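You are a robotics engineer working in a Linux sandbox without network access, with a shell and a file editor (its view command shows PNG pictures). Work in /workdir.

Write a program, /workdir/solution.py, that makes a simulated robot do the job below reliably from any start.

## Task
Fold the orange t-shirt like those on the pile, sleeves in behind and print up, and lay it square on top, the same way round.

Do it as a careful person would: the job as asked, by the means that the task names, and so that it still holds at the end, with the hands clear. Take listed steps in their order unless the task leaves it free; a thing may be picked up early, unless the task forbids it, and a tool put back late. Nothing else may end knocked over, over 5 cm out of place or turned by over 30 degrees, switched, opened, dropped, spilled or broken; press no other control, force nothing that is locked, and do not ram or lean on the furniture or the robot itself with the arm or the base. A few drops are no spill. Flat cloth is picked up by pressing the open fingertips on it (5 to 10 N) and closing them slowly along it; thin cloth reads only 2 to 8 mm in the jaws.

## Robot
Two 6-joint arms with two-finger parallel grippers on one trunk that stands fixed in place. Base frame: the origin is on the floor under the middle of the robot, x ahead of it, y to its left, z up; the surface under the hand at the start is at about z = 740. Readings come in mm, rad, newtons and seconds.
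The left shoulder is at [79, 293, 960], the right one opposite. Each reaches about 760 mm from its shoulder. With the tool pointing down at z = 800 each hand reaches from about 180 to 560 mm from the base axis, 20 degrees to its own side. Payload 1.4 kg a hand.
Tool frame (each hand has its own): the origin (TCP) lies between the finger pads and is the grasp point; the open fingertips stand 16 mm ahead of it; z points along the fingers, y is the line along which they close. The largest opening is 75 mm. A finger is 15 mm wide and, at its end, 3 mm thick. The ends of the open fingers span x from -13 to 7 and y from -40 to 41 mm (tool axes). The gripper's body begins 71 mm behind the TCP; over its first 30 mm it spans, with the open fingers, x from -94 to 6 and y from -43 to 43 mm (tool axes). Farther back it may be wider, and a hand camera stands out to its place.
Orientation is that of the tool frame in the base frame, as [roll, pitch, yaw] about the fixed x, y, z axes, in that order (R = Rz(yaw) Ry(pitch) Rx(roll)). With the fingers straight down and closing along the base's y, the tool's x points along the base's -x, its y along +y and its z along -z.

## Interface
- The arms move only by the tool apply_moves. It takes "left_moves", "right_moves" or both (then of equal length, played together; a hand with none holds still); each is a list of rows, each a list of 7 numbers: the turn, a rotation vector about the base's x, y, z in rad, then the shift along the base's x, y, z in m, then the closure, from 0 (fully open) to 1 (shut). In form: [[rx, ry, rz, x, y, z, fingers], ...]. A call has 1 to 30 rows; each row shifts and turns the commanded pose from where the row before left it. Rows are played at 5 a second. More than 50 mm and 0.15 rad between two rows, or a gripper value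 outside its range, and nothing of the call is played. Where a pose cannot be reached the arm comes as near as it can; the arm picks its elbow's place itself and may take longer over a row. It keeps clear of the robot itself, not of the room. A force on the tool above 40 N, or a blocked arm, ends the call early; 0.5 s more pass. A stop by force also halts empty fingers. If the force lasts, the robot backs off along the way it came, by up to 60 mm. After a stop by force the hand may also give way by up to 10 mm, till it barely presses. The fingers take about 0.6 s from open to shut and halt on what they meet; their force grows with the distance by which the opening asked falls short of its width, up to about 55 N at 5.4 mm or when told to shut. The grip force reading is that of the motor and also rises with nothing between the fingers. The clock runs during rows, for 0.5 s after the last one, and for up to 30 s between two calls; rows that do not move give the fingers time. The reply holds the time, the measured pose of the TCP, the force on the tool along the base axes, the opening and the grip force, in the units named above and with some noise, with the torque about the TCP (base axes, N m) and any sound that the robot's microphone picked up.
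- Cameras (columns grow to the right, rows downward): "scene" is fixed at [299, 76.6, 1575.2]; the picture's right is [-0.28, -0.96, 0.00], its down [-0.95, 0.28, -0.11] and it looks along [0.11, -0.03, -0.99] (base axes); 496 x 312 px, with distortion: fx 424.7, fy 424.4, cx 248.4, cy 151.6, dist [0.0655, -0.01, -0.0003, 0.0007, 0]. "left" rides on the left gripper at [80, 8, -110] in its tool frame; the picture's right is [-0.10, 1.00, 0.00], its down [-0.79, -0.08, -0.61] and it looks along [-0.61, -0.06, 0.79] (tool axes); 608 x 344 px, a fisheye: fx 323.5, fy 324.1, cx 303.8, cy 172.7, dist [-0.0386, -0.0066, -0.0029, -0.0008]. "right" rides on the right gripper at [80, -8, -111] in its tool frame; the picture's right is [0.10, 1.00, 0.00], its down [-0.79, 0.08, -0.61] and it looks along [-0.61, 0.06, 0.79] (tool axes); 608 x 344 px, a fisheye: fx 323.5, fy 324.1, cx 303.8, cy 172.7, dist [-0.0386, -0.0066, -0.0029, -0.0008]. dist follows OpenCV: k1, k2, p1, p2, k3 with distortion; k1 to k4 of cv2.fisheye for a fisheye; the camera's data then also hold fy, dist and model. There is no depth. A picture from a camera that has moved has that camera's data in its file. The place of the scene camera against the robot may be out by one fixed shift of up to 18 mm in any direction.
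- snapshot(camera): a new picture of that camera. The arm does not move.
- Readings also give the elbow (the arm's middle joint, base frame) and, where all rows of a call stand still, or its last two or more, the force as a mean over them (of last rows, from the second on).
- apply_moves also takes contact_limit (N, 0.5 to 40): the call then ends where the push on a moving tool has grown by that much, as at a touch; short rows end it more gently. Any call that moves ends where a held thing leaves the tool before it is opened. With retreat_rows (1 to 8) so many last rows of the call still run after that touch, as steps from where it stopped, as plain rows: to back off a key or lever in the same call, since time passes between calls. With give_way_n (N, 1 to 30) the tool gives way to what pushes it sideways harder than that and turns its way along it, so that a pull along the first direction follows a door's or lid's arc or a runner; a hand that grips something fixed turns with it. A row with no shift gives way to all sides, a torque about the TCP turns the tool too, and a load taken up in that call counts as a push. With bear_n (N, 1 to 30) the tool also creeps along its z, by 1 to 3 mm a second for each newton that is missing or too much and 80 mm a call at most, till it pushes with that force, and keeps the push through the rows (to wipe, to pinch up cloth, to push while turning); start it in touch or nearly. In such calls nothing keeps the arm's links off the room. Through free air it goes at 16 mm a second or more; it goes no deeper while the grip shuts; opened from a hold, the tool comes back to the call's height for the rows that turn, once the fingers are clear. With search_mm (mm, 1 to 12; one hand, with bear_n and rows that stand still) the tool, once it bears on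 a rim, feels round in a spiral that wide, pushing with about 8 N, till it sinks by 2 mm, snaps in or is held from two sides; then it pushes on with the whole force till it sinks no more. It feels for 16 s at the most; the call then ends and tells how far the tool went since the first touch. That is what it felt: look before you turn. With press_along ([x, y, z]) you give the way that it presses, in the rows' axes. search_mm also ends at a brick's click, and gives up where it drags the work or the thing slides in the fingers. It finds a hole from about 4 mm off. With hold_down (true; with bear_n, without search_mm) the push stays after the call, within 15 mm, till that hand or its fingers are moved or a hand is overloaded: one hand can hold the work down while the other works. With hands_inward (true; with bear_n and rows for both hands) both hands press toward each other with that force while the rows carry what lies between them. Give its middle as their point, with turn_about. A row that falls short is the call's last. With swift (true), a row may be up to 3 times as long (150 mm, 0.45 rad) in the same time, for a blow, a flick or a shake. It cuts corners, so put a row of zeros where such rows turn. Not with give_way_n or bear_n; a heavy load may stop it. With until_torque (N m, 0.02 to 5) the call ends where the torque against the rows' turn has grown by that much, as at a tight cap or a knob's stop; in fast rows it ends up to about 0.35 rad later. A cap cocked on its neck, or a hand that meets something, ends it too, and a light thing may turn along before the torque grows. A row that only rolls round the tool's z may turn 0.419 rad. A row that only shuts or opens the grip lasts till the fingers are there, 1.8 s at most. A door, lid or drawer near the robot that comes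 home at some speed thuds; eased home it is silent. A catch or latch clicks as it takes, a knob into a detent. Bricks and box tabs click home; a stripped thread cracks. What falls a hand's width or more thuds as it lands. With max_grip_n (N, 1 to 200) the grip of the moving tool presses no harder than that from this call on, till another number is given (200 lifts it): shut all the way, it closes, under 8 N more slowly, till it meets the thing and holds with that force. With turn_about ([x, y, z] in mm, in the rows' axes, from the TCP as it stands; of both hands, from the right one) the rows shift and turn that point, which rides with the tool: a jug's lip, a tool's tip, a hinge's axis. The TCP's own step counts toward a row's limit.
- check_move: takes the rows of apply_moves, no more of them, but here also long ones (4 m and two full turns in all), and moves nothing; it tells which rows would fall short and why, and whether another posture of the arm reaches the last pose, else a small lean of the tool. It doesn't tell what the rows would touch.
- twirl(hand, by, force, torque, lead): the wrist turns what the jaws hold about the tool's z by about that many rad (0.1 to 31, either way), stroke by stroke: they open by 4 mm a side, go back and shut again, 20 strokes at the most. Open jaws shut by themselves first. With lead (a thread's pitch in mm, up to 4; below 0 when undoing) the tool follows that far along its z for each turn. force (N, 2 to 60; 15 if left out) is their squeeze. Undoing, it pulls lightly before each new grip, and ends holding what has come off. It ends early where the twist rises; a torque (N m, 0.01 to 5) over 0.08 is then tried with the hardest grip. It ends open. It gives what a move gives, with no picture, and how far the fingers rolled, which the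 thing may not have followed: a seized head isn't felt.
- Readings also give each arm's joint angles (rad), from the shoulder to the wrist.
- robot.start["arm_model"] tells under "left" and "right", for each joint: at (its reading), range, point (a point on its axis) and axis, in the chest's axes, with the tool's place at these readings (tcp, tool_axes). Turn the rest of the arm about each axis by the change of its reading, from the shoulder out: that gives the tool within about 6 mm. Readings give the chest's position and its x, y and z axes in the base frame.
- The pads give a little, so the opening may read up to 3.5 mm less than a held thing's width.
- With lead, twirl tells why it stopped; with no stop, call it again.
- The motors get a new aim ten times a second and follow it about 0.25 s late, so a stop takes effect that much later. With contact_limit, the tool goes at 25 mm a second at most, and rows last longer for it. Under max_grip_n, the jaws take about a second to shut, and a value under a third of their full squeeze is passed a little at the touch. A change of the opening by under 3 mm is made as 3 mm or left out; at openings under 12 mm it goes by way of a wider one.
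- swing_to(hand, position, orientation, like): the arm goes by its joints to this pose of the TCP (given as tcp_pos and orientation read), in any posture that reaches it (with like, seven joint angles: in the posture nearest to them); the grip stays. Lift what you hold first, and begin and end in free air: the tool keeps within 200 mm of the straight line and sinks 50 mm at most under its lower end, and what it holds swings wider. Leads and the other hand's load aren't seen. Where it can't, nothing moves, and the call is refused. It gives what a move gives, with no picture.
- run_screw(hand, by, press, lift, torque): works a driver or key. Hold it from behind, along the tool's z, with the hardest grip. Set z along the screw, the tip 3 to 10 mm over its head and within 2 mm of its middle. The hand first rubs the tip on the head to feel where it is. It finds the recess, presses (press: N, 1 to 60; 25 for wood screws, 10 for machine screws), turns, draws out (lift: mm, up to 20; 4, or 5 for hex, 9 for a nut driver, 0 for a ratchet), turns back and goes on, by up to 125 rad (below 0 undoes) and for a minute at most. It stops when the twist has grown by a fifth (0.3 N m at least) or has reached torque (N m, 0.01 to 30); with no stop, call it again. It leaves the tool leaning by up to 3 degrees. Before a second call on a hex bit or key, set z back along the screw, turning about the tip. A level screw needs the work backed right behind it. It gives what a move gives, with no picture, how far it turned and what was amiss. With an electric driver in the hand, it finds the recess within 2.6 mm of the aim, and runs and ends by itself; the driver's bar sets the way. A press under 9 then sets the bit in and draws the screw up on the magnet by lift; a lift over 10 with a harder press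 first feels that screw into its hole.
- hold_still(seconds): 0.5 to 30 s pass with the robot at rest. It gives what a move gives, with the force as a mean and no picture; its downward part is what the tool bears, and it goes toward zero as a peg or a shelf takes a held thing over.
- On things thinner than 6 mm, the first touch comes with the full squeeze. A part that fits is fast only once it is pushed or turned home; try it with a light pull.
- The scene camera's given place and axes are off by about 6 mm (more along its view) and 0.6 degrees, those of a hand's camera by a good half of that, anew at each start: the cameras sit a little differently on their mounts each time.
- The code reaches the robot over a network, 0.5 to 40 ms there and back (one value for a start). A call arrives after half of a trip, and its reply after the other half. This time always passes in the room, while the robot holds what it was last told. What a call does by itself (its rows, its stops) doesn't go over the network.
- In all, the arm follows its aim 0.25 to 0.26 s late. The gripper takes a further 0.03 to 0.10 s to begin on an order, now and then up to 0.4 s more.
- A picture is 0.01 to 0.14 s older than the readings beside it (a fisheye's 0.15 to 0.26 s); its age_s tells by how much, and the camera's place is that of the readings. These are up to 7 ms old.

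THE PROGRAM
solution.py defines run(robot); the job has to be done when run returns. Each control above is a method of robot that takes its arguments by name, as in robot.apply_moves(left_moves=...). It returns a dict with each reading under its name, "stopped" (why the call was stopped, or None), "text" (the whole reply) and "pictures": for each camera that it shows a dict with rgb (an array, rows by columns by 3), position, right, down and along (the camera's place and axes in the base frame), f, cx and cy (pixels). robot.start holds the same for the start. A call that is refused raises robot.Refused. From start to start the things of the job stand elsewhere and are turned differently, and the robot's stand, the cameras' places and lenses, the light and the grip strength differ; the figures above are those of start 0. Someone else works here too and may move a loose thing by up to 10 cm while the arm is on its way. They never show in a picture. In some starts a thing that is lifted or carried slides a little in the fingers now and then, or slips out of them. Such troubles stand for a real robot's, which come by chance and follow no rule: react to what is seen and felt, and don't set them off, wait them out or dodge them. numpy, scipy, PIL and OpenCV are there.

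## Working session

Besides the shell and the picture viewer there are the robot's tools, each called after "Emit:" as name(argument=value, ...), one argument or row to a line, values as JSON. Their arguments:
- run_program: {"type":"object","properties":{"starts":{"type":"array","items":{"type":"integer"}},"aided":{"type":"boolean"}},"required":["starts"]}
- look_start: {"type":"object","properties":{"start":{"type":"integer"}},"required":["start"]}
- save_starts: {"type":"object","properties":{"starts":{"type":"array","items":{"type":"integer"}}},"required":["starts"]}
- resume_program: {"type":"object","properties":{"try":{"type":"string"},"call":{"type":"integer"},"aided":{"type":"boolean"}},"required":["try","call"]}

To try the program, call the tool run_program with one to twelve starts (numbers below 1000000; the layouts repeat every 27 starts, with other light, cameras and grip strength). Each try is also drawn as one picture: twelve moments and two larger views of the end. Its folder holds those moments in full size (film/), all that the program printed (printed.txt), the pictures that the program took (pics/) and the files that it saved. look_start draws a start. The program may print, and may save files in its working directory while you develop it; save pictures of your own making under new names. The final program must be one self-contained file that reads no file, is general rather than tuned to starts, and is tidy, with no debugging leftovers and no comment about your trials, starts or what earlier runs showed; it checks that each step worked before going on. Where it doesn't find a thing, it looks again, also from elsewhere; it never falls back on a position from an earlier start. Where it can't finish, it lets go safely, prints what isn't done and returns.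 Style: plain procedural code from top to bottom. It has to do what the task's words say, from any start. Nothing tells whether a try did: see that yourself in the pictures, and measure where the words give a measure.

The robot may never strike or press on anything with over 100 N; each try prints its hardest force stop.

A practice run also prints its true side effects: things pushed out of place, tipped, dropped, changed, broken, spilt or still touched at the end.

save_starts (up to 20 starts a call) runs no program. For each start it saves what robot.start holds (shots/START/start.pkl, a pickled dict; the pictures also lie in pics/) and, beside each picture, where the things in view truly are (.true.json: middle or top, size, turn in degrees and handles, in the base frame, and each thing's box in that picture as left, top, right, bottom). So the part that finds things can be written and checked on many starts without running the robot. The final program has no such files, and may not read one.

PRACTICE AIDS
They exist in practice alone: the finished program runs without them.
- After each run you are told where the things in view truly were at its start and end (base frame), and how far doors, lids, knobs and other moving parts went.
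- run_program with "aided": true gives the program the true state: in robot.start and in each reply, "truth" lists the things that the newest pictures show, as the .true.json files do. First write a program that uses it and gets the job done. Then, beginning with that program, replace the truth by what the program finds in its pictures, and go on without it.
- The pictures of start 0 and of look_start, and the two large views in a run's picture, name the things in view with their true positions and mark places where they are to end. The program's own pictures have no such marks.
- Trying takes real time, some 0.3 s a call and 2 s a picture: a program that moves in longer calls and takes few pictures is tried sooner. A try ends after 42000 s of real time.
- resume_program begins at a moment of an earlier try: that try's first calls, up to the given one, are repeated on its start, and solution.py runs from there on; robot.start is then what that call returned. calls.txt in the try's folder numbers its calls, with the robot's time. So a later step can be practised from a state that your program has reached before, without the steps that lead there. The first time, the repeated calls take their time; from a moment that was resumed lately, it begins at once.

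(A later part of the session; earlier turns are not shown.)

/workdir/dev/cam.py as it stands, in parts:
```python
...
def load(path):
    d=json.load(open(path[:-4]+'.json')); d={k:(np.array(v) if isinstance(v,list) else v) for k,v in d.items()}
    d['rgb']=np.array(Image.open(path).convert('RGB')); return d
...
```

Emit:
run_program(
  starts=[1,2,3,4,6,7],
  aided=true,
)

```text
start 1: the program ran to its end; ended at 6 s after 452 calls; force stops 0; side effects: none; picture: runs/005_start1/film.png
truly, at the start (base frame, mm): orange t-shirt middle [456.0, -15.0, 742.0], its own corners (two of the hem, then the upper outer ends) [[227.0, -185.0, 742.0], [222.0, 148.0, 742.0], [567.0, 239.0, 743.0], [574.0, -266.0, 743.0]], the middle of its top edge [659.0, -12.0, 742.0], 100% lying open; folded orange t-shirt middle [452.0, -388.0, 771.0], turned -83.0 degrees; folded orange t-shirt middle [464.0, -379.0, 750.0], turned -86.0 degrees
truly, at the end (base frame, mm): orange t-shirt middle [456.0, -15.0, 742.0], its own corners (two of the hem, then the upper outer ends) [[227.0, -185.0, 742.0], [222.0, 148.0, 742.0], [567.0, 239.0, 743.0], [574.0, -266.0, 743.0]], the middle of its top edge [659.0, -12.0, 742.0], 100% lying open; folded orange t-shirt middle [452.0, -388.0, 771.0], turned -83.0 degrees; folded orange t-shirt middle [464.0, -379.0, 750.0], turned -86.0 degrees
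park: t=3.0 real=4 stop=None
   left p=[302.  558.7 951.4] err=[ 2.  -1.3  1.4] rerr=[ 0.6 -0.6  0.1] F=[-0.6, -1.5, -0.8] op=74.9 gf=0.1
   right p=[ 415.4 -200.3  853.1] err=[-4.6 -0.3  3.1] rerr=[-0.   0.4 -0.3] F=[-3.6, -0.3, -0.4] op=74.9 gf=0.2
mid: t=6.2 real=86 stop=None
   left p=[398.2 200.4 852.4] err=[-1.8  0.4  2.4] rerr=[-0.4 -0.   0.5] F=[-6.3, 1.9, -0.6] op=74.9 gf=0.0
   right p=[ 399.6 -202.6  846.3] err=[-0.4 -2.6 -3.7] rerr=[-0.3  1.  -0. ] F=[4.3, 0.6, -0.3] op=74.9 gf=0.0

start 2: the program ran to its end; ended at 19 s after 452 calls; force stops 0; side effects: none; picture: runs/005_start2/film.png
truly, at the start (base frame, mm): orange t-shirt middle [508.0, 68.0, 742.0], its own corners (two of the hem, then the upper outer ends) [[314.0, -141.0, 742.0], [248.0, 185.0, 742.0], [570.0, 338.0, 743.0], [671.0, -156.0, 743.0]], the middle of its top edge [707.0, 109.0, 742.0], 100% lying open; folded orange t-shirt middle [488.0, -418.0, 771.0], turned -96.0 degrees; folded orange t-shirt middle [498.0, -421.0, 750.0], turned -99.0 degrees
truly, at the end (base frame, mm): orange t-shirt middle [508.0, 68.0, 742.0], its own corners (two of the hem, then the upper outer ends) [[314.0, -141.0, 742.0], [248.0, 185.0, 742.0], [570.0, 338.0, 743.0], [671.0, -156.0, 743.0]], the middle of its top edge [707.0, 109.0, 742.0], 100% lying open; folded orange t-shirt middle [488.0, -418.0, 771.0], turned -96.0 degrees; folded orange t-shirt middle [498.0, -421.0, 750.0], turned -99.0 degrees
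park: t=2.4 real=3 stop=None
   left p=[299.  559.3 951. ] err=[-1.  -0.7  1. ] rerr=[ 0.4 -0.3  0.3] F=[-2.6, -3.9, -0.8] op=75.0 gf=0.0
   right p=[ 416.4 -198.4  852.3] err=[-3.6  1.6  2.3] rerr=[ 0.1  0.3 -0.3] F=[-6.3, -2.8, -0.5] op=75.0 gf=0.0
mid: t=14.9 real=94 stop=None
   left p=[396.8 202.  850.9] err=[-3.2  2.   0.9] rerr=[-0.3 -0.1  0.8] F=[-6.0, 2.0, -1.1] op=75.0 gf=0.0
   right p=[ 399.3 -201.6  846.2] err=[-0.7 -1.6 -3.8] rerr=[-0.1  1.  -0.1] F=[2.1, 0.4, 0.0] op=75.0 gf=0.1

start 3: the program ran to its end; ended at 12 s after 452 calls; force stops 0; side effects: none; picture: runs/005_start3/film.png
truly, at the start (base frame, mm): orange t-shirt middle [475.0, -42.0, 742.0], its own corners (two of the hem, then the upper outer ends) [[223.0, -175.0, 742.0], [268.0, 155.0, 742.0], [623.0, 193.0, 743.0], [554.0, -307.0, 743.0]], the middle of its top edge [676.0, -69.0, 742.0], 100% lying open; folded orange t-shirt middle [448.0, -455.0, 771.0], turned -102.0 degrees; folded orange t-shirt middle [458.0, -456.0, 750.0], turned -105.0 degrees
truly, at the end (base frame, mm): orange t-shirt middle [475.0, -42.0, 742.0], its own corners (two of the hem, then the upper outer ends) [[223.0, -175.0, 742.0], [268.0, 155.0, 742.0], [623.0, 193.0, 743.0], [554.0, -307.0, 743.0]], the middle of its top edge [676.0, -69.0, 742.0], 100% lying open; folded orange t-shirt middle [448.0, -455.0, 771.0], turned -102.0 degrees; folded orange t-shirt middle [458.0, -456.0, 750.0], turned -105.0 degrees
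park: t=3.1 real=4 stop=None
   left p=[294.7 536.  959.9] err=[ -5.3 -24.    9.9] rerr=[-1.9  2.1 -1.6] F=[-6.6, -11.2, -2.1] op=75.1 gf=0.0
   right p=[ 416.8 -201.9  851.7] err=[-3.2 -1.9  1.7] rerr=[ 0.1  0.4 -0.7] F=[-1.5, -0.4, -0.2] op=75.1 gf=0.1
mid: t=10.1 real=92 stop=None
   left p=[399.6 200.8 852. ] err=[-0.4  0.8  2. ] rerr=[-0.3 -0.1  0.6] F=[-6.7, 1.2, -0.9] op=75.1 gf=0.0
   right p=[ 399.4 -201.9  846.1] err=[-0.6 -1.9 -3.9] rerr=[-0.1  1.1 -0.1] F=[6.6, 1.3, -0.2] op=75.1 gf=0.1

start 4: the program ran to its end; ended at 21 s after 452 calls; force stops 0; side effects: none; picture: runs/005_start4/film.png
truly, at the start (base frame, mm): orange t-shirt middle [440.0, 63.0, 742.0], its own corners (two of the hem, then the upper outer ends) [[203.0, -96.0, 742.0], [214.0, 237.0, 742.0], [563.0, 312.0, 743.0], [547.0, -193.0, 743.0]], the middle of its top edge [643.0, 57.0, 742.0], 100% lying open; folded orange t-shirt middle [333.0, -307.0, 771.0], turned -114.0 degrees; folded orange t-shirt middle [342.0, -303.0, 750.0], turned -117.0 degrees
truly, at the end (base frame, mm): orange t-shirt middle [440.0, 63.0, 742.0], its own corners (two of the hem, then the upper outer ends) [[203.0, -96.0, 742.0], [214.0, 237.0, 742.0], [563.0, 312.0, 743.0], [547.0, -193.0, 743.0]], the middle of its top edge [643.0, 57.0, 742.0], 100% lying open; folded orange t-shirt middle [333.0, -307.0, 771.0], turned -114.0 degrees; folded orange t-shirt middle [342.0, -303.0, 750.0], turned -117.0 degrees
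park: t=2.4 real=3 stop=None
   left p=[299.9 559.2 950.2] err=[-0.1 -0.8  0.2] rerr=[ 0.6 -0.3  0.2] F=[-4.9, -5.1, -3.4] op=75.0 gf=0.0
   right p=[ 416.4 -200.4  853.9] err=[-3.6 -0.4  3.9] rerr=[-0.3  0.1 -0.4] F=[-3.5, -0.3, -0.1] op=75.0 gf=0.0
mid: t=16.9 real=98 stop=None
   left p=[397.6 202.4 850.3] err=[-2.4  2.4  0.3] rerr=[-0.4  0.1  0.5] F=[-6.4, 2.3, -0.2] op=75.0 gf=0.0
   right p=[ 399.4 -202.5  846.4] err=[-0.6 -2.5 -3.6] rerr=[-0.4  0.9  0.1] F=[4.8, 1.0, -0.2] op=75.0 gf=0.0

start 6: the program ran to its end; ended at 9 s after 452 calls; force stops 0; side effects: none; picture: runs/005_start6/film.png
truly, at the start (base frame, mm): orange t-shirt middle [473.0, 43.0, 742.0], its own corners (two of the hem, then the upper outer ends) [[268.0, -156.0, 742.0], [220.0, 174.0, 742.0], [550.0, 309.0, 743.0], [624.0, -190.0, 743.0]], the middle of its top edge [674.0, 73.0, 742.0], 100% lying open; folded orange t-shirt middle [395.0, -462.0, 771.0], turned -58.0 degrees; folded orange t-shirt middle [401.0, -457.0, 750.0], turned -61.0 degrees
truly, at the end (base frame, mm): orange t-shirt middle [473.0, 43.0, 742.0], its own corners (two of the hem, then the upper outer ends) [[268.0, -156.0, 742.0], [220.0, 174.0, 742.0], [550.0, 309.0, 743.0], [624.0, -190.0, 743.0]], the middle of its top edge [674.0, 73.0, 742.0], 100% lying open; folded orange t-shirt middle [401.0, -457.0, 750.0], turned -61.0 degrees; folded orange t-shirt middle [395.0, -462.0, 771.0], turned -58.0 degrees
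park: t=3.2 real=4 stop=None
   left p=[300.1 558.7 949.8] err=[ 0.1 -1.3 -0.2] rerr=[ 0.6 -0.2  0.3] F=[-4.9, -4.2, -2.8] op=74.9 gf=0.0
   right p=[ 415.8 -198.4  853.4] err=[-4.2  1.6  3.4] rerr=[-0.  -0.1 -0.2] F=[-3.8, -0.3, 0.7] op=74.9 gf=0.0
mid: t=8.2 real=88 stop=None
   left p=[395.5 199.9 852.8] err=[-4.5 -0.1  2.8] rerr=[-0.4  0.3  0.6] F=[-0.5, 0.6, 0.2] op=74.9 gf=0.1
   right p=[ 399.1 -201.8  846.2] err=[-0.9 -1.8 -3.8] rerr=[-0.3  0.6  0. ] F=[3.9, 0.9, -0.9] op=74.9 gf=0.0

start 7: the program ran to its end; ended at 7 s after 452 calls; force stops 0; side effects: none; picture: runs/005_start7/film.png
truly, at the start (base frame, mm): orange t-shirt middle [524.0, 19.0, 742.0], its own corners (two of the hem, then the upper outer ends) [[275.0, -120.0, 742.0], [313.0, 211.0, 742.0], [667.0, 257.0, 743.0], [610.0, -244.0, 743.0]], the middle of its top edge [726.0, -4.0, 742.0], 100% lying open; folded orange t-shirt middle [420.0, -399.0, 771.0], turned -101.0 degrees; folded orange t-shirt middle [430.0, -401.0, 750.0], turned -103.0 degrees
truly, at the end (base frame, mm): orange t-shirt middle [524.0, 19.0, 742.0], its own corners (two of the hem, then the upper outer ends) [[275.0, -120.0, 742.0], [313.0, 211.0, 742.0], [667.0, 257.0, 743.0], [610.0, -244.0, 743.0]], the middle of its top edge [726.0, -4.0, 742.0], 100% lying open; folded orange t-shirt middle [420.0, -399.0, 771.0], turned -101.0 degrees; folded orange t-shirt middle [430.0, -401.0, 750.0], turned -103.0 degrees
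park: t=3.1 real=4 stop=None
   left p=[299.4 559.9 952.7] err=[-0.6 -0.1  2.7] rerr=[ 0.6  0.1 -0.1] F=[-5.8, -4.7, -2.9] op=75.0 gf=0.1
   right p=[ 415.4 -198.6  853.2] err=[-4.6  1.4  3.2] rerr=[ 0.   0.6 -0.1] F=[-4.8, -1.0, 0.3] op=75.0 gf=0.1
mid: t=6.3 real=83 stop=None
   left p=[398.1 202.3 851.6] err=[-1.9  2.3  1.6] rerr=[-0.3  0.1  0.4] F=[-6.6, 2.0, 0.4] op=75.0 gf=0.1
   right p=[ 400.  -201.2  845.3] err=[ 0.  -1.2 -4.7] rerr=[-0.2  1.1  0.1] F=[6.3, 1.5, 0.0] op=75.0 gf=0.1
```

```bash
cd /workdir/runs; python3 -c "
import pickle
o=pickle.load(open('005_start1/map.pkl','rb'))
for e in o[:4]+o[330:334]: print(e)
"
```

```text
('body', -73.64577028524837, np.float64(756.0), array([[-0.61579139, -0.78790924,  0.        ],
       [-0.78790924,  0.61579139,  0.        ],
       [ 0.        ,  0.        , -1.        ]]), np.float64(389.79351523376175), "right hand would fall short: row 2 (row 2: the arm would meet the robot's body; short by 137.0 mm and 0.0 rad; no clear posture reaches the last pose from here)")
('body', 74.38655479999682, np.float64(756.0), array([[ 0.34755838, -0.93765835,  0.        ],
       [-0.93765835, -0.34755838,  0.        ],
       [ 0.        ,  0.        , -1.        ]]), np.float64(340.0), "right hand would fall short: row 2 (row 2: the arm would meet the robot's body; short by 174.0 mm and 0.0 rad; no clear posture reaches the last pose from here)")
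('body', -377.245316540756, np.float64(800.0), array([[-0.0369208 ,  0.99931819,  0.        ],
       [ 0.99931819,  0.0369208 ,  0.        ],
       [ 0.        ,  0.        , -1.        ]]), np.float64(452.470586251401), "right hand would fall short: row 2 (row 2: the arm would meet the robot's body; short by 148.0 mm and 0.0 rad; no clear posture reaches the last pose from here)")
('body', -459.3073246027041, np.float64(756.0), array([[-0.61112323,  0.79153547,  0.        ],
       [ 0.79153547,  0.61112323,  0.        ],
       [ 0.        ,  0.        , -1.        ]]), np.float64(426.9075855415484), "right hand would fall short: row 2 (row 2: the arm would meet the robot's body; short by 78.0 mm and 0.0 rad; no clear posture reaches the last pose from here; it does with the tool turned by [0.419, 0.314, 0.0] rad about the base axes)")
('hands', 416.1515371025407, np.int64(756), np.int64(0), np.int64(10), 0, 'left hand would fall short: row 2 (row 2: the arm would meet the other arm; short by 33.0 mm and 0.0 rad; another posture of the arm reaches the last pose)\nright hand would fall short: row 2 (row 2: the arm would meet the other arm; short by 34.0 mm and 0.0 rad; another posture of the arm reaches the last pose)')
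('hands', 340.7833926808728, np.int64(756), np.int64(0), np.int64(30), 0, 'every row is in reach')
('hands', 471.77279267692643, np.int64(756), np.int64(-70), np.int64(30), 0, 'every row is in reach')
('hands', 339.4088115505371, np.int64(756), np.int64(45), np.int64(20), 0, 'every row is in reach')
```

```bash
cd /workdir/dev; cat > ik.py <<'EOF'
import numpy as np
from scipy.spatial.transform import Rotation as Rot
def ik(side,p,R):
    s=1 if side=='right' else -1
    W=p-166.3*R[:,2]-44*R[:,0]
    d=W[:2]-[60,-300*s]; a=np.arctan2(d[1],d[0]); er=np.array([np.cos(a),np.sin(a),0]); et=np.array([-er[1],er[0],0])
    z=R[:,2]; pitch=np.arctan2(-z[2],z@er); lat=np.arcsin(np.clip(z@et,-1,1))
    f=er*np.cos(pitch)-np.array([0,0,1.])*np.sin(pitch); up=np.cross(f,et)
    J4=W-74*f; r=np.hypot(*d)-74*np.cos(pitch)-20; h=J4[2]-960; D=np.hypot(r,h)
    l1,l2=264,252.2
    c=np.clip((l1*l1+l2*l2-D*D)/(2*l1*l2),-1,1); inner=np.arccos(c)
    q3=np.pi-inner+np.arctan2(60,245)
    q2=np.arctan2(r,h)-np.arccos(np.clip((l1*l1+D*D-l2*l2)/(2*l1*D),-1,1))
    q4=pitch+np.pi/2-q2-q3
    q6=np.arctan2(R[:,0]@np.cross(z,-up),R[:,0]@-up)
    return np.array([a*s,q2,q3,q4,lat,q6]),D,W,J4,up
if __name__=='__main__':
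    import kin
    np.set_printoptions(precision=3,suppress=True)
    for side in('left','right'):
        for q in ([.3,.5,0,1.9,.4,1.2,.7],[-.3,1.1,0,.9,-.4,2.2,-1.7]):
            print(q,ik(side,*kin.fk(side,q))[0])
EOF
python3 ik.py; cat > fitbody.py <<'EOF'
import pickle,glob,re,numpy as np
from ik import *
from scipy.optimize import least_squares
D=[];H=[];other=[]
for f in glob.glob('../runs/005_*/map.pkl'):
    for e in pickle.load(open(f,'rb')):
        if e[0]=='hands': H.append(e); continue
        _,y,z,R,x0,t=e
        m=re.search(r"short: row 2 \(row 2: (.*?); short by ([\d.]+) mm and ([\d.]+)",t)
        if m and "robot's body" in m[1]: D.append((np.array([80+float(m[2]),y,z]),R))
        elif m: other.append((m[1],ik('right',np.array([80+float(m[2]),y,z]),R)))
print(len(D),len(other))
import collections; print(collections.Counter(o[0] for o in other))
for o in other[:12]: print(o[0][:40],np.round(o[1][0],2),round(o[1][1]))
P=np.array([d[0] for d in D]);RR=np.array([d[1] for d in D])
Q=np.array([ik('right',p,R)[0] for p,R in D]); DD=np.array([ik('right',p,R)[1] for p,R in D])
def clear(x,P,RR):
    X,z0,z1,rc,rb,hy,rm,cx,cz,bz0,bz1,rf,bx0,bx1=x
    pts=[(cx,-8,cz,rc),(40,-8,cz,rf),(0,0,0,rf),(0,0,-35,rf)]
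    for a in (bx0,bx1):
        for b in(-hy,hy):
            for c in(bz0,bz1): pts.append((a,b,c,rb))
    for c in(-110,-130,-150,-170,-190): pts.append((-44,0,c,rm))
    pts=np.array(pts); Wd=P[:,None]+np.einsum('nij,kj->nki',RR,pts[:,:3])
    dx=Wd[...,0]-X; dz=np.maximum(z0-Wd[...,2],Wd[...,2]-z1)
    d=np.where((dx>0)&(dz>0),np.hypot(dx,dz),np.maximum(dx,dz))-pts[:,3]
    return d.min(1),d.argmin(1)
x0=np.array([160,860,893,25,10,45,35,80,-110,-71,-100,10,-90,5.])
ok=Q[:,2]<2.75
r=least_squares(lambda x:np.r_[clear(x,P[ok],RR[ok])[0],(x-x0)*.1],x0,loss='soft_l1',f_scale=3)
print(np.round(r.x,1)); d,k=clear(r.x,P,RR)
print(np.percentile(d[ok],[1,5,25,50,75,95,99]),np.bincount(k))
for i in np.argsort(-d)[:40:2]: print(np.round(P[i]),round(d[i]),np.round(Q[i],2),round(DD[i]))
tab=collections.defaultdict(list)
for _,x,z,yaw,side,o,t in H:
    m=re.search(r"right hand would fall short: row 2 \(row 2: the arm would meet the other arm; short by ([\d.]+)",t)
    if m: tab[yaw,side].append(float(m[1]))
    elif 'every' in t: tab[yaw,side].append(0)
for yaw in (-70,-45,0,45,90,110): print(yaw,[(s,min(tab[yaw,s]),max(tab[yaw,s])) for s in (0,10,20,30) if tab[yaw,s]])
EOF
python3 fitbody.py
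```

```text
[0.3, 0.5, 0, 1.9, 0.4, 1.2, 0.7] [ 0.3    0.5    1.9    0.4   -0.371 -0.7  ]
[-0.3, 1.1, 0, 0.9, -0.4, 2.2, -1.7] [-0.3    1.1    0.899 -0.399  0.629  1.7  ]
[0.3, 0.5, 0, 1.9, 0.4, 1.2, 0.7] [0.3   0.5   1.9   0.4   0.371 0.7  ]
[-0.3, 1.1, 0, 0.9, -0.4, 2.2, -1.7] [-0.3    1.1    0.9   -0.4   -0.629 -1.7  ]
1613 22
Counter({'joint 6 at its end (1 is at the shoulder)': 16, 'joint 3 at its end (1 is at the shoulder)': 6})
joint 3 at its end (1 is at the shoulder [ 0.37  0.36  3.06 -0.89 -0.37  1.61] 85
joint 6 at its end (1 is at the shoulder [ 0.95 -0.45  2.33  1.28 -0.05  2.04] 260
joint 6 at its end (1 is at the shoulder [-1.63  0.18  2.5   0.46  0.7  -2.05] 220
joint 6 at its end (1 is at the shoulder [ 0.15  0.49  2.03  0.73  0.69 -2.1 ] 322
joint 3 at its end (1 is at the shoulder [-0.28  0.01  3.05 -0.3   0.21  1.29] 87
joint 6 at its end (1 is at the shoulder [-0.98  0.    2.11  1.26  0.54 -2.06] 307
joint 6 at its end (1 is at the shoulder [-0.67 -0.13  2.52  0.94  0.6  -2.08] 215
joint 6 at its end (1 is at the shoulder [-1.4   0.5   2.29  0.7   0.6  -2.07] 268
joint 6 at its end (1 is at the shoulder [-1.01  0.15  2.35  0.65  0.48 -2.06] 255
joint 6 at its end (1 is at the shoulder [-1.1   0.02  2.35  0.77  0.   -2.06] 254
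joint 6 at its end (1 is at the shoulder [ 1.06  0.45  1.85  1.25 -0.43  2.06] 358
joint 6 at its end (1 is at the shoulder [-1.07  0.13  2.24  1.08  0.38 -2.06] 280
[ 303.3  892.1  868.    14.    14.4   34.8   14.9   75.2 -103.4  -77.6
 -126.4   17.2  -99.4   12.5]
[-4.20283307e+00 -2.33326720e+00 -6.47649326e-01  4.22673791e-02
  1.24396351e-01  7.00164045e+00  4.85268254e+01] [ 23  52  76 381 171 331  42  96  61  89  56  89  39  60  33   9   5]
[ 117. -274.  957.] 72 [ 0.1  -0.65  2.36  1.47  0.21 -0.34] 252
[ 128. -248.  955.] 70 [ 0.81 -0.58  2.33  1.39  0.   -0.31] 259
[105. -35. 954.] 69 [ 1.68  0.01  1.97  1.05 -0.32 -0.53] 335
[ 172. -275.  950.] 64 [ 0.55 -0.56  2.35  1.35  0.   -1.  ] 256
[ 127. -228.  947.] 62 [ 0.6  -0.55  2.35  1.34  0.    0.53] 255
[ 155. -230.  945.] 59 [ 0.28 -0.59  2.38  1.35  0.    1.23] 248
[ 159. -242.  940.] 55 [ 0.82 -0.53  2.37  1.3   0.   -0.85] 251
[ 113. -172.  937.] 52 [ 0.54 -0.6   2.48  1.16  0.33  0.74] 225
[ 95. -23. 933.] 47 [ 1.72 -0.01  2.08  0.91 -0.66  0.83] 312
[ 194. -430.  927.] 42 [-0.52 -0.49  2.42  0.88 -0.32  0.17] 239
[ 173. -318.  924.] 39 [ 0.11 -0.5   2.42  1.22  0.   -0.73] 238
[ 134. -234.  918.] 33 [ 0.87 -0.52  2.45  1.21  0.   -0.32] 232
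[ 176. -250.  917.] 32 [ 0.69 -0.48  2.44  1.18  0.   -0.93] 235
[ 89. -48. 915.] 30 [ 1.57  0.09  1.99  1.06  0.   -0.7 ] 330
[ 157. -240.  912.] 27 [ 0.81 -0.49  2.46  1.17  0.   -0.72] 229
[ 219. -342.  910.] 25 [-0.64 -1.1   2.78  1.01  0.6  -1.99] 154
[ 141. -154.  907.] 22 [ 0.68 -0.26  2.39  0.98  0.36  0.11] 246
[ 167. -374.  902.] 17 [-0.3  -0.48  2.5   1.12  0.   -1.06] 222
[196. -12. 823.] 17 [0.99 0.35 2.07 0.72 0.   1.51] 316
[ 182. -348.  901.] 16 [-0.06 -0.5   2.51  1.13  0.   -1.19] 218
-70 [(0, 21.0, 34.0), (10, 0, 11.0), (20, 0, 0), (30, 0, 0)]
-45 [(0, 0, 34.0), (10, 0, 12.0), (20, 0, 0), (30, 0, 0)]
0 [(0, 64.0, 76.0), (10, 0, 34.0), (20, 0, 22.0), (30, 0, 0)]
45 [(0, 95.0, 108.0), (10, 55.0, 86.0), (20, 0, 53.0), (30, 0, 21.0)]
90 [(0, 106.0, 127.0), (10, 0, 95.0), (20, 0, 64.0), (30, 12.0, 33.0)]
110 [(0, 106.0, 118.0), (10, 0, 95.0), (20, 0, 64.0), (30, 10.0, 32.0)]
```

```bash
cd /workdir/dev; cat >> fitbody.py <<'EOF'
print('-----')
yaw=np.degrees(np.arctan2(-RR[:,1,0],-RR[:,0,0]))
for z in (756,800,850):
  s=(RR[:,2,2]<-.9999)&(P[:,2]==z)
  print(z)
  for a in range(-150,160,20):
    k=s&(yaw>=a)&(yaw<a+20)
    if k.any(): print(a,[(int(p[1]),int(p[0])) for p in sorted(P[k],key=lambda p:p[1])][::max(1,k.sum()//7)])
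import matplotlib
EOF
python3 fitbody.py 2>&1 | sed -n '/-----/,$p' | head -36 | cut -c1-150
```

```text
-----
756
-130 [(-444, 235), (-406, 249), (-377, 261)]
-110 [(-463, 93), (-420, 228), (-414, 237), (-412, 235), (-370, 233), (-348, 250), (-310, 243)]
-90 [(-488, 119), (-423, 230), (-401, 229), (-350, 229), (-317, 228), (-283, 227), (-277, 228), (-240, 227), (-211, 228), (-198, 228)]
-70 [(-482, 131), (-459, 158), (-341, 225), (-325, 219), (-265, 218), (-238, 222), (-196, 222), (-150, 224), (-79, 215)]
-50 [(-479, 136), (-385, 211), (-332, 206), (-236, 211), (-134, 202), (-41, 215), (-4, 213), (102, 205)]
-30 [(-495, 94), (-432, 176), (-347, 202), (-252, 199), (-199, 192), (-140, 182), (-37, 200), (58, 196)]
-10 [(-489, 177), (-301, 204), (-254, 205), (-172, 177), (-94, 174), (-25, 175), (43, 172), (104, 178)]
10 [(-523, 100), (-450, 198), (-374, 198), (-292, 202), (-256, 198), (-190, 196), (-65, 198), (-24, 193), (48, 198)]
30 [(-524, 147), (-482, 200), (-392, 203), (-328, 214), (-256, 213), (-155, 213), (9, 213), (100, 210)]
50 [(-488, 202), (-401, 220), (-305, 216), (-187, 222), (-132, 220), (-73, 217), (57, 225), (89, 221)]
70 [(-394, 227), (-336, 228), (-271, 228), (-178, 227), (-116, 228), (-64, 228), (0, 226), (33, 226)]
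90 [(-276, 246), (-198, 245), (-158, 245), (-92, 234), (-32, 238), (32, 235), (40, 241), (84, 252), (118, 249)]
110 [(-205, 265), (-152, 273), (-116, 271), (-76, 270), (-39, 272), (-17, 266), (8, 270), (74, 254), (101, 270)]
130 [(-90, 276), (-50, 276), (-1, 278), (11, 278), (13, 277), (34, 276), (49, 278), (61, 276), (66, 277), (69, 274)]
800
-110 [(-438, 227), (-432, 228), (-383, 228), (-380, 246), (-295, 234)]
-90 [(-377, 228), (-340, 226), (-313, 227), (-299, 226), (-289, 227), (-194, 227)]
-70 [(-444, 138), (-435, 142), (-410, 201), (-404, 218), (-384, 216), (-375, 221), (-369, 222), (-332, 216), (-322, 217), (-316, 222), (-262, 221), (-
-50 [(-455, 147), (-413, 151), (-252, 214), (-221, 204), (-195, 211), (-139, 211), (-18, 214), (65, 210)]
-30 [(-486, 150), (-443, 152), (-369, 185), (-300, 211), (-261, 198), (-145, 194), (-124, 194), (-4, 198), (37, 194)]
-10 [(-434, 165), (-346, 173), (-325, 193), (-255, 202), (-104, 171), (-87, 171), (-61, 176), (38, 172), (54, 172)]
10 [(-524, 109), (-509, 137), (-455, 184), (-379, 192), (-343, 189), (-226, 201), (-198, 190), (-162, 185), (-54, 191), (-5, 186)]
30 [(-511, 161), (-448, 216), (-406, 203), (-211, 216), (-143, 213), (-63, 208), (-27, 216), (-6, 209), (60, 211)]
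50 [(-525, 177), (-330, 224), (-233, 225), (-196, 222), (-160, 219), (-150, 217), (-75, 222), (42, 224), (65, 217)]
70 [(-241, 227), (-157, 227), (-147, 227), (-110, 227), (-105, 226), (-42, 227), (-25, 227), (5, 228)]
90 [(-248, 250), (-224, 231), (-171, 231), (-170, 228), (-161, 253), (-68, 251), (-47, 241), (22, 240)]
110 [(-201, 266), (-192, 260), (-180, 263), (-168, 259), (-74, 258), (-63, 267), (-47, 264), (-22, 269), (-9, 254), (66, 270), (80, 270), (118, 263)]
130 [(-138, 274), (48, 276), (98, 278)]
850
-130 [(-410, 214), (-410, 215)]
-110 [(-455, 94), (-453, 95), (-354, 212), (-340, 211), (-322, 211), (-316, 212), (-279, 209)]
-90 [(-426, 208), (-349, 211), (-286, 211), (-266, 210), (-176, 210)]
-70 [(-458, 133), (-453, 141), (-327, 209), (-324, 205), (-291, 204), (-289, 204), (-253, 208), (-251, 209), (-233, 202), (-207, 209), (-165, 208), (-
-50 [(-344, 214), (-312, 201), (-238, 200), (-230, 201), (-174, 199), (-72, 197), (56, 196)]
```

```bash
cd /workdir/dev; cat > fitbody2.py <<'EOF'
exec(open('fitbody.py').read().split('def clear')[0].replace('print','(lambda *a:0)'))
def clear(x,P,RR):
    X,z0,z1,rc,rb,hy,rm,cx,cz,bz0,bz1,rf,bx0,bx1,hy2,Y=x
    pts=[(cx,-8,cz,rc),(40,-8,cz,rc*.7),(0,40,0,rf),(0,-40,0,rf),(0,42,-35,rf),(0,-42,-35,rf)]
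    for a in (bx0,bx1):
        for b in(-1,1):
            pts.append((a,b*hy,bz0,rb)); pts.append((a,b*hy2,bz1,rb))
    for c in(-110,-130,-150,-170,-190): pts.append((-44,0,c,rm))
    pts=np.array(pts); Wd=P[:,None]+np.einsum('nij,kj->nki',RR,pts[:,:3])
    q=np.stack([Wd[...,0]-X,np.maximum(z0-Wd[...,2],Wd[...,2]-z1),np.abs(Wd[...,1])-Y])
    d=np.linalg.norm(np.maximum(q,0),axis=0)+np.minimum(q.max(0),0)-pts[:,3]
    return d.min(1),d.argmin(1)
ok=(Q[:,2]<2.75)&(P[:,2]<880)&((abs(P[:,1]+300)>140)|(P[:,0]>225))
for z0,z1 in((810,840),(780,830),(830,850),(860,890),(740,840)):
    x0=np.array([160,z0,z1,20,10,50,35,80,-110,-71,-100,10,-90,5.,50,400])
    r=least_squares(lambda x:np.r_[clear(x,P[ok],RR[ok])[0],(x-x0)*.15,(x[0]-160)*2],x0,loss='soft_l1',f_scale=3)
    d,k=clear(r.x,P,RR)
    print(round(r.cost),np.round(r.x),np.round(np.percentile(d[ok],[1,5,25,50,75,95,99])),np.bincount(k[ok]))
EOF
python3 fitbody2.py; python3 -c "
from cam import *
import numpy as np
c=load('../runs/003_start1/pics/002_scene.png')
Image.fromarray(c['rgb']).resize((992,624),Image.LANCZOS).save('../tmp/m.png')
"
```

```text
3576 [ 154.  795.  859.   23.   25.   51.   35.   87. -126.  -59.  -98.   19.
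  -82.   -6.    6.  430.] [-7. -3. -1. -0.  1.  6. 16.] [171   1 146  66  11  14  16   0 180   1 128   0 218   1   0   0   1   4
   3]
3580 [ 154.  795.  859.   23.   25.   51.   35.   87. -126.  -58.  -98.   19.
  -82.   -6.    6.  430.] [-7. -3. -1. -0.  1.  6. 16.] [171   1 146  66  10  14  16   0 180   1 128   0 219   1   0   0   1   4
   3]
3568 [ 154.  795.  859.   23.   25.   51.   35.   87. -127.  -58.  -86.   19.
  -82.   -6.   26.  430.] [-7. -3. -1. -0.  1.  6. 16.] [171   1 146  66   8  14  16   0 178   3 129   0 219   2   0   0   1   4
   3]
2924 [ 275.  886.  870.   18.   11.   44.   10.  -15. -112.  -75. -118.   14.
  -92.   -5.   49.  464.] [-6. -3. -1.  0.  0.  5. 12.] [287  29  15   5 154  39  74   8  59  34  43  57  40  75  12  19   5   4
   2]
3947 [ 155.  740.  860.   23.   25.   51.   34.   87. -127.  -59.  -79.   18.
  -82.   -6.   35.  430.] [-10.  -4.  -1.  -0.   1.   6.  17.] [172   1 155  74   6   8  16   0 180   2 127   0 211   2   0   0   1   3
   3]
```

View /workdir/tmp/m.png

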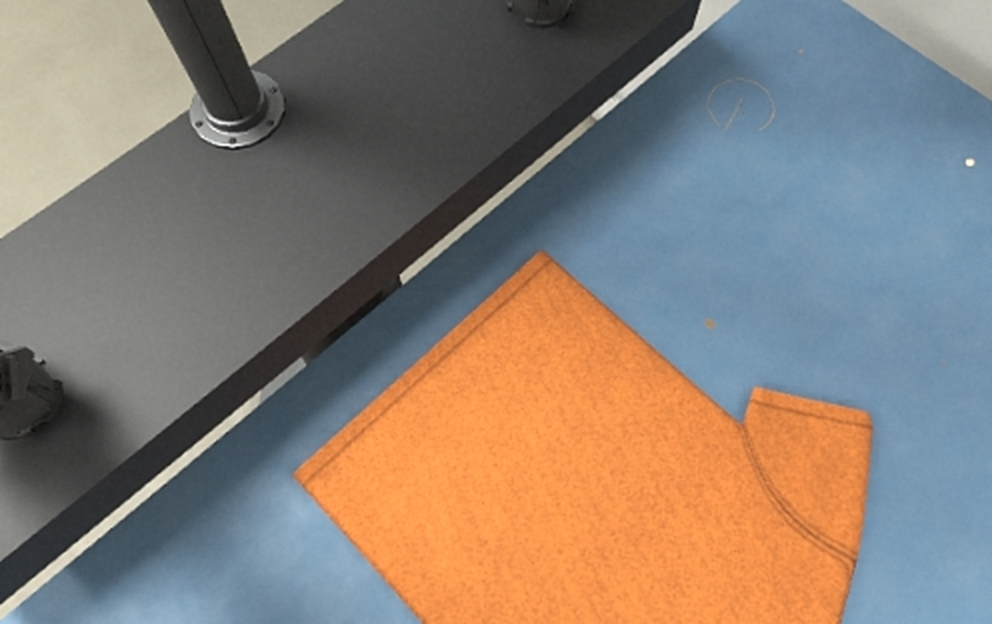

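```bash
cd /workdir/dev; cat > lib1.py <<'EOF'
import time, pickle
import numpy as np, cv2
from scipy.spatial.transform import Rotation as Rot
np.set_printoptions(precision=1, suppress=True, linewidth=200)
S = {}
DOWN = np.diag([-1., 1., -1.])
TIP = np.array([-3.,0,16.])
Z = np.array([0,0,1.])
SIGN={'left':1,'right':-1}
CENTRES={0:(529,-1),1:(456,-15),2:(508,68),3:(475,-42),4:(440,63),5:(528,-52),6:(473,43),7:(524,19),8:(449,44),9:(486,3),10:(513,11),11:(453,130),12:(496,42),13:(438,-129)}
def log(*a):
    with open('log.txt','a') as f: print(*a,file=f)
def turn(axis,deg): return Rot.from_rotvec(np.radians(deg)*np.array(axis,float)).as_matrix()
def head(deg): return np.array([np.cos(np.radians(deg)),np.sin(np.radians(deg)),0.])
def lean(R,tilt,toward): return turn(head(toward-90),tilt)@R
def tool(yaw=0., tilt=0., toward=0.): return lean(turn(Z,yaw)@DOWN,tilt,toward)
def meas(side, r=None):
    r=r or S['last']
    R=Rot.from_euler('xyz', r[side+'_orientation']).as_matrix()
    return np.array(r[side+'_tcp_pos'],float)+R@TIP, R
def stretch(side,p,R):
    W=p-R@TIP-166.3*R[:,2]-44*R[:,0]
    d=W[:2]-[60,300*SIGN[side]]; n=np.hypot(*d); pitch=np.arctan2(-R[2,2],R[:2,2]@d/n)
    return np.hypot(n-74*np.cos(pitch)-20,W[2]+74*np.sin(pitch)-960)
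def reach(side,p,R,toward=None,lim=490):
    if toward is None: toward=np.degrees(np.arctan2(p[1]-300*SIGN[side],p[0]-60))
    for t in np.arange(0,60,.5):
        if stretch(side,p,lean(R,t,toward))<lim: break
    return lean(R,t,toward)
def init(robot):
    S['robot']=robot; S['last']=robot.start; S['t0']=time.time(); S['n']=0
    S['g']={s:(1. if robot.start[s+'_opening']<14 else float(np.clip(1-robot.start[s+'_opening']/75,0,1))) for s in SIGN}
    S['goal']={s:meas(s) for s in SIGN}
def show(tag,sides=SIGN):
    r=S['last']
    out=f"{tag}: call {S['n']} t={r['clock']:.1f} real={time.time()-S['t0']:.0f}"
    for side in sides:
        p,R=meas(side,r); q,Q=S['goal'][side]
        out+=f" | {side[0]} p={p} e={p-q} re={np.degrees(Rot.from_matrix(R@Q.T).magnitude()):.1f} Fz={r[side+'_ft_force'][2]} op={r[side+'_opening']}"
    log(out)
def play(paths, **kw):
    """paths: side -> list of (tip,R,opening mm); one a row"""
    n=max(len(v) for v in paths.values()); at={s:meas(s) for s in paths}
    for k in range(0,n,30):
        args={}
        for side,v in paths.items():
            rows=[]
            for p,R,w in v[k:k+30]:
                p0,R0=at[side]
                if w is not None: S['g'][side]=float(np.clip(1-w/75,0,1))
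                rows.append([*Rot.from_matrix(R@R0.T).as_rotvec(),*((p-R@TIP-p0+R0@TIP)/1000),S['g'][side]])
                at[side]=(p,R)
            args[side+'_moves']=[[float(x) for x in r] for r in rows]; S['goal'][side]=at[side]
        S['last']=S['robot'].apply_moves(**args,**kw); S['n']+=1
        for l in S['last']['text'].split('\n'):
            if ':' not in l[:45] or 'reach' in l or 'stop' in l or 'sound' in l: log('   !!',l)
        if S['last']['stopped']: break
    return S['last']
def through(ways,step=40.,rot=0.13,rows=1,**kw):
    """ways: side -> equally long lists of (tip,R,opening) waypoints"""
    at={s:(*meas(s),75*(1-S['g'][s])) for s in ways}; paths={s:[] for s in ways}
    for i in range(len(next(iter(ways.values())))):
        n=rows; seg={}
        for s in ways:
            p0,R0,w0=at[s]; p,R,w=ways[s][i]
            p=p0 if p is None else np.array(p,float); R=R0 if R is None else R; w=w0 if w is None else w
            a=Rot.from_matrix(R@R0.T).as_rotvec(); seg[s]=(p0,R0,w0,p,a,w); at[s]=(p,R,w)
            n=max(n,int(np.ceil(np.linalg.norm(p-p0)/step)),int(np.ceil(np.linalg.norm(a)/rot)))
        for s,(p0,R0,w0,p,a,w) in seg.items():
            paths[s]+=[(p0+(p-p0)*k/n,Rot.from_rotvec(a*k/n).as_matrix()@R0,w0+(w-w0)*k/n) for k in range(1,n+1)]
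    return play(paths,**kw)
def go(goals,**kw): return through({s:[g] for s,g in goals.items()},**kw)
def snap(cam):
    S['n']+=1
    return S['robot'].snapshot(camera=cam)
def park(sides=SIGN):
    ways={}
    for s in sides:
        p,R=meas(s); q=np.array([max(p[0],280),p[1],max(p[2],860)])
        ways[s]=[(q,reach(s,q,R),None),(np.array([280,440*SIGN[s],930.]),tool(20*SIGN[s]),75)]
    through(ways,step=46)
def shirt_truth(r):
    t=[x for x in r['truth'] if x['name']=='orange t-shirt'][0]; return t
def pile_truth(r):
    t=[x for x in r['truth'] if x['name'].startswith('folded')]
    return max(t,key=lambda x:x['centre'][2]) if t else None
def pinch(spec,press=6,rows=6):
    """spec: side -> (tip point on the table, R, opening, shift while closing)"""
    up={s:(p+Z*22,R,w) for s,(p,R,w,d) in spec.items()}
    go(up); go({s:(p+Z*10,R,w) for s,(p,R,w,d) in spec.items()}); show('hover')
    go({s:(None,None,None) for s in spec},rows=6,bear_n=press,press_along=[0,0,-1]); show('bear')
    for s in spec: snap(s)
    go({s:(meas(s)[0]+d,None,0) for s,(p,R,w,d) in spec.items()},rows=rows,bear_n=press,press_along=[0,0,-1]); show('shut')
    for s in spec: snap(s)
EOF
cat > e4.py <<'EOF'
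VAR={8:dict(w=45,d=35,fix=1,mode='x',tilt=50),2:dict(w=45,d=35,fix=0,mode='x',tilt=50),5:dict(w=32,d=22,fix=1,mode='x',tilt=50),
     7:dict(w=45,d=22,fix=1,mode='x',tilt=0),12:dict(w=30,d=12,fix=0,mode='a',tilt=30),10:dict(w=32,d=22,fix=0,mode='x',tilt=50)}
def fold_side(s,o,yaw,o2,yaw2,V):
    far='left' if s>0 else 'right'; near='right' if s>0 else 'left'
    u,v=head(yaw),head(yaw+90)*s
    spec={}; mat={}
    for h,(a,e) in ((near,(32,166.5)),(far,(322,246))):
        if V['mode']=='x':
            p=o+u*a+v*(e-V['d']+V['w']/2); R=tool(yaw)
            R=lean(R,8,yaw+180) if h==near else R
            R=reach(h,p,R,yaw) if h==far else R
            spec[h]=(p,R,V['w'],-v*(V['w']/2-2)*V['fix']-v*.6); mat[h]=(a,e-V['d']+2)
        else:
            if h==far: e-=8
            p=o+u*a+v*(e-V['d']); R=tool(yaw+(70 if h=='right' else -70))
            R=reach(h,p,R)
            spec[h]=(p,R,V['w'],u*.6); mat[h]=(a,e-V['d'])
    go({h:(p+Z*90,reach(h,p+Z*90,R),w) for h,(p,R,w,d) in spec.items()}); show('over')
    pinch(spec)
    u2,v2=head(yaw2),head(yaw2+90)*s
    R0={h:turn(Z,yaw2-yaw)@spec[h][1] for h in spec}
    go({h:(meas(h)[0]+Z*14,None,0) for h in spec}); show('lift')
    if np.linalg.norm(o2-o)>1:
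        go({h:(o2+u2*a+v2*e+Z*12,R0[h],0) for h,(a,e) in mat.items()},step=20); show('pull')
        snap('scene')
    else:
        mat={h:(a,(meas(h)[0]-o)@v) for h,(a,e) in mat.items()} if not V['fix'] else mat
    F=98; ways={h:[] for h in spec}
    for k in range(1,11):
        t=k/10; th=np.pi*t
        for h,(a,e) in mat.items():
            r=e-F; p=o2+u2*a+v2*(F+r*np.cos(th))+Z*(12+6*t+(0.75*r)*np.sin(th))
            R=lean(R0[h],V['tilt']*t,yaw2+90*s) if h==near else R0[h]
            ways[h].append((p,reach(h,p,R,yaw2 if h==far else None),0))
    through({h:w[:5] for h,w in ways.items()},step=30); show('top')
    for c in ('left','right','scene'): snap(c)
    through({h:w[5:] for h,w in ways.items()},step=30); show('down')
    for c in ('left','right'): snap(c)
    go({h:(meas(h)[0]-v2*8,None,35) for h in spec},rows=3); show('open')
    go({h:(meas(h)[0]-v2*20+Z*45,None,35) for h in spec},rows=3); show('off')
    for c in ('left','right'): snap(c)
    park(); r=snap('scene'); log(shirt_truth(r))
def run(robot):
    init(robot)
    T=shirt_truth(robot.start); st=[k for k,c in CENTRES.items() if np.hypot(*(np.array(c)-T['centre'][:2]))<3][0]; V=VAR[st]; log(st,V)
    c=np.array(T['own_corners']); o=c[:2].mean(0); o[2]=741; d=np.array(T['neck'])-o; yaw=np.degrees(np.arctan2(d[1],d[0]))
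    y=T['centre'][1]; s=-1 if y>0 else 1
    pull=max(abs(y)-20,(o[0]-235)*.9,25)
    o2=np.array([235,y+s*pull,741.])
    log(o,yaw,o2)
    fold_side(s,o,yaw,o2,0,V)
    T=shirt_truth(snap('scene')); c=np.array(T['own_corners']); n=np.array(T['neck']); h=c[1] if s<0 else c[0]
    d=n-h; yaw=np.degrees(np.arctan2(d[1],d[0])-s*np.arctan2(166.5,435)); o=h+head(yaw+90)*166.5*s; o[2]=741
    log(o,yaw)
    fold_side(-s,o,yaw,o,yaw,V)
    go({'right':([270,0,960],tool(0),75)}); snap('right')
EOF
cat lib1.py e4.py > ../solution.py
```

```text
(no output)
```

Emit:
run_program(
  starts=[8,2,5,7,12,10],
  aided=true,
)

```text
start 8: the program ran to its end; ended at 42 s after 51 calls; force stops 0; side effects: none; picture: runs/006_start8/film.png
truly, at the start (base frame, mm): orange t-shirt middle [449.0, 44.0, 742.0], its own corners (two of the hem, then the upper outer ends) [[194.0, -84.0, 742.0], [246.0, 245.0, 742.0], [602.0, 276.0, 743.0], [523.0, -223.0, 743.0]], the middle of its top edge [649.0, 13.0, 742.0], 100% lying open; folded orange t-shirt middle [354.0, -437.0, 771.0], turned -69.0 degrees
truly, at the end (base frame, mm): orange t-shirt middle [468.0, 8.0, 746.0], its own corners (two of the hem, then the upper outer ends) [[235.0, -117.0, 744.0], [256.0, 81.0, 745.0], [569.0, 2.0, 780.0], [551.0, -36.0, 762.0]], the middle of its top edge [667.0, 20.0, 742.0], 67% lying open

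start 2: the program ran to its end; ended at 55 s after 51 calls; force stops 0; side effects: none; picture: runs/006_start2/film.png
truly, at the start (base frame, mm): orange t-shirt middle [508.0, 68.0, 742.0], its own corners (two of the hem, then the upper outer ends) [[314.0, -141.0, 742.0], [248.0, 185.0, 742.0], [570.0, 338.0, 743.0], [671.0, -156.0, 743.0]], the middle of its top edge [707.0, 109.0, 742.0], 100% lying open; folded orange t-shirt middle [488.0, -418.0, 771.0], turned -96.0 degrees; folded orange t-shirt middle [498.0, -421.0, 750.0], turned -99.0 degrees
truly, at the end (base frame, mm): orange t-shirt middle [468.0, 14.0, 749.0], its own corners (two of the hem, then the upper outer ends) [[255.0, -79.0, 752.0], [254.0, 50.0, 759.0], [572.0, -30.0, 783.0], [549.0, 38.0, 762.0]], the middle of its top edge [665.0, 9.0, 742.0], 47% lying open

start 5: the program ran to its end; ended at 43 s after 51 calls; force stops 0; side effects: none; picture: runs/006_start5/film.png
truly, at the start (base frame, mm): orange t-shirt middle [528.0, -52.0, 742.0], its own corners (two of the hem, then the upper outer ends) [[305.0, -229.0, 742.0], [289.0, 104.0, 742.0], [631.0, 206.0, 743.0], [655.0, -298.0, 743.0]], the middle of its top edge [731.0, -42.0, 742.0], 100% lying open
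truly, at the end (base frame, mm): orange t-shirt middle [491.0, -13.0, 744.0], its own corners (two of the hem, then the upper outer ends) [[290.0, -203.0, 742.0], [249.0, 127.0, 743.0], [502.0, 85.0, 769.0], [646.0, -232.0, 746.0]], the middle of its top edge [684.0, 31.0, 742.0], 94% lying open

start 7: the program ran to its end; ended at 30 s after 51 calls; force stops 0; side effects: none; picture: runs/006_start7/film.png
truly, at the start (base frame, mm): orange t-shirt middle [524.0, 19.0, 742.0], its own corners (two of the hem, then the upper outer ends) [[275.0, -120.0, 742.0], [313.0, 211.0, 742.0], [667.0, 257.0, 743.0], [610.0, -244.0, 743.0]], the middle of its top edge [726.0, -4.0, 742.0], 100% lying open; folded orange t-shirt middle [420.0, -399.0, 771.0], turned -101.0 degrees; folded orange t-shirt middle [430.0, -401.0, 750.0], turned -103.0 degrees
truly, at the end (base frame, mm): orange t-shirt middle [476.0, -4.0, 745.0], its own corners (two of the hem, then the upper outer ends) [[240.0, -55.0, 753.0], [259.0, 135.0, 751.0], [613.0, 201.0, 742.0], [564.0, 31.0, 757.0]], the middle of its top edge [674.0, -59.0, 742.0], 76% lying open; folded orange t-shirt middle [420.0, -399.0, 771.0], turned -101.0 degrees; folded orange t-shirt middle [430.0, -401.0, 750.0], turned -103.0 degrees

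start 12: the program ran to its end; ended at 41 s after 51 calls; force stops 0; side effects: pressed tee is still touched; picture: runs/006_start12/film.png
truly, at the start (base frame, mm): orange t-shirt middle [496.0, 42.0, 742.0], its own corners (two of the hem, then the upper outer ends) [[235.0, -74.0, 742.0], [303.0, 252.0, 742.0], [660.0, 266.0, 743.0], [557.0, -229.0, 743.0]], the middle of its top edge [695.0, 1.0, 742.0], 100% lying open; folded orange t-shirt middle [501.0, -375.0, 771.0], turned -96.0 degrees; folded orange t-shirt middle [511.0, -378.0, 750.0], turned -99.0 degrees
truly, at the end (base frame, mm): orange t-shirt middle [482.0, 22.0, 747.0], its own corners (two of the hem, then the upper outer ends) [[293.0, -66.0, 758.0], [263.0, 137.0, 742.0], [582.0, 225.0, 741.0], [600.0, 15.0, 774.0]], the middle of its top edge [675.0, -25.0, 742.0], 65% lying open; folded orange t-shirt middle [511.0, -378.0, 750.0], turned -99.0 degrees; folded orange t-shirt middle [501.0, -375.0, 771.0], turned -96.0 degrees

start 10: the program ran to its end; ended at 56 s after 51 calls; force stops 0; side effects: none; picture: runs/006_start10/film.png
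truly, at the start (base frame, mm): orange t-shirt middle [513.0, 11.0, 742.0], its own corners (two of the hem, then the upper outer ends) [[337.0, -214.0, 742.0], [244.0, 106.0, 742.0], [553.0, 285.0, 743.0], [693.0, -200.0, 743.0]], the middle of its top edge [708.0, 67.0, 742.0], 100% lying open; folded orange t-shirt middle [450.0, -448.0, 771.0], turned -98.0 degrees; folded orange t-shirt middle [460.0, -452.0, 750.0], turned -101.0 degrees
truly, at the end (base frame, mm): orange t-shirt middle [467.0, -47.0, 745.0], its own corners (two of the hem, then the upper outer ends) [[234.0, -173.0, 742.0], [254.0, 60.0, 747.0], [570.0, -73.0, 763.0], [573.0, -266.0, 743.0]], the middle of its top edge [667.0, -16.0, 742.0], 76% lying open
```

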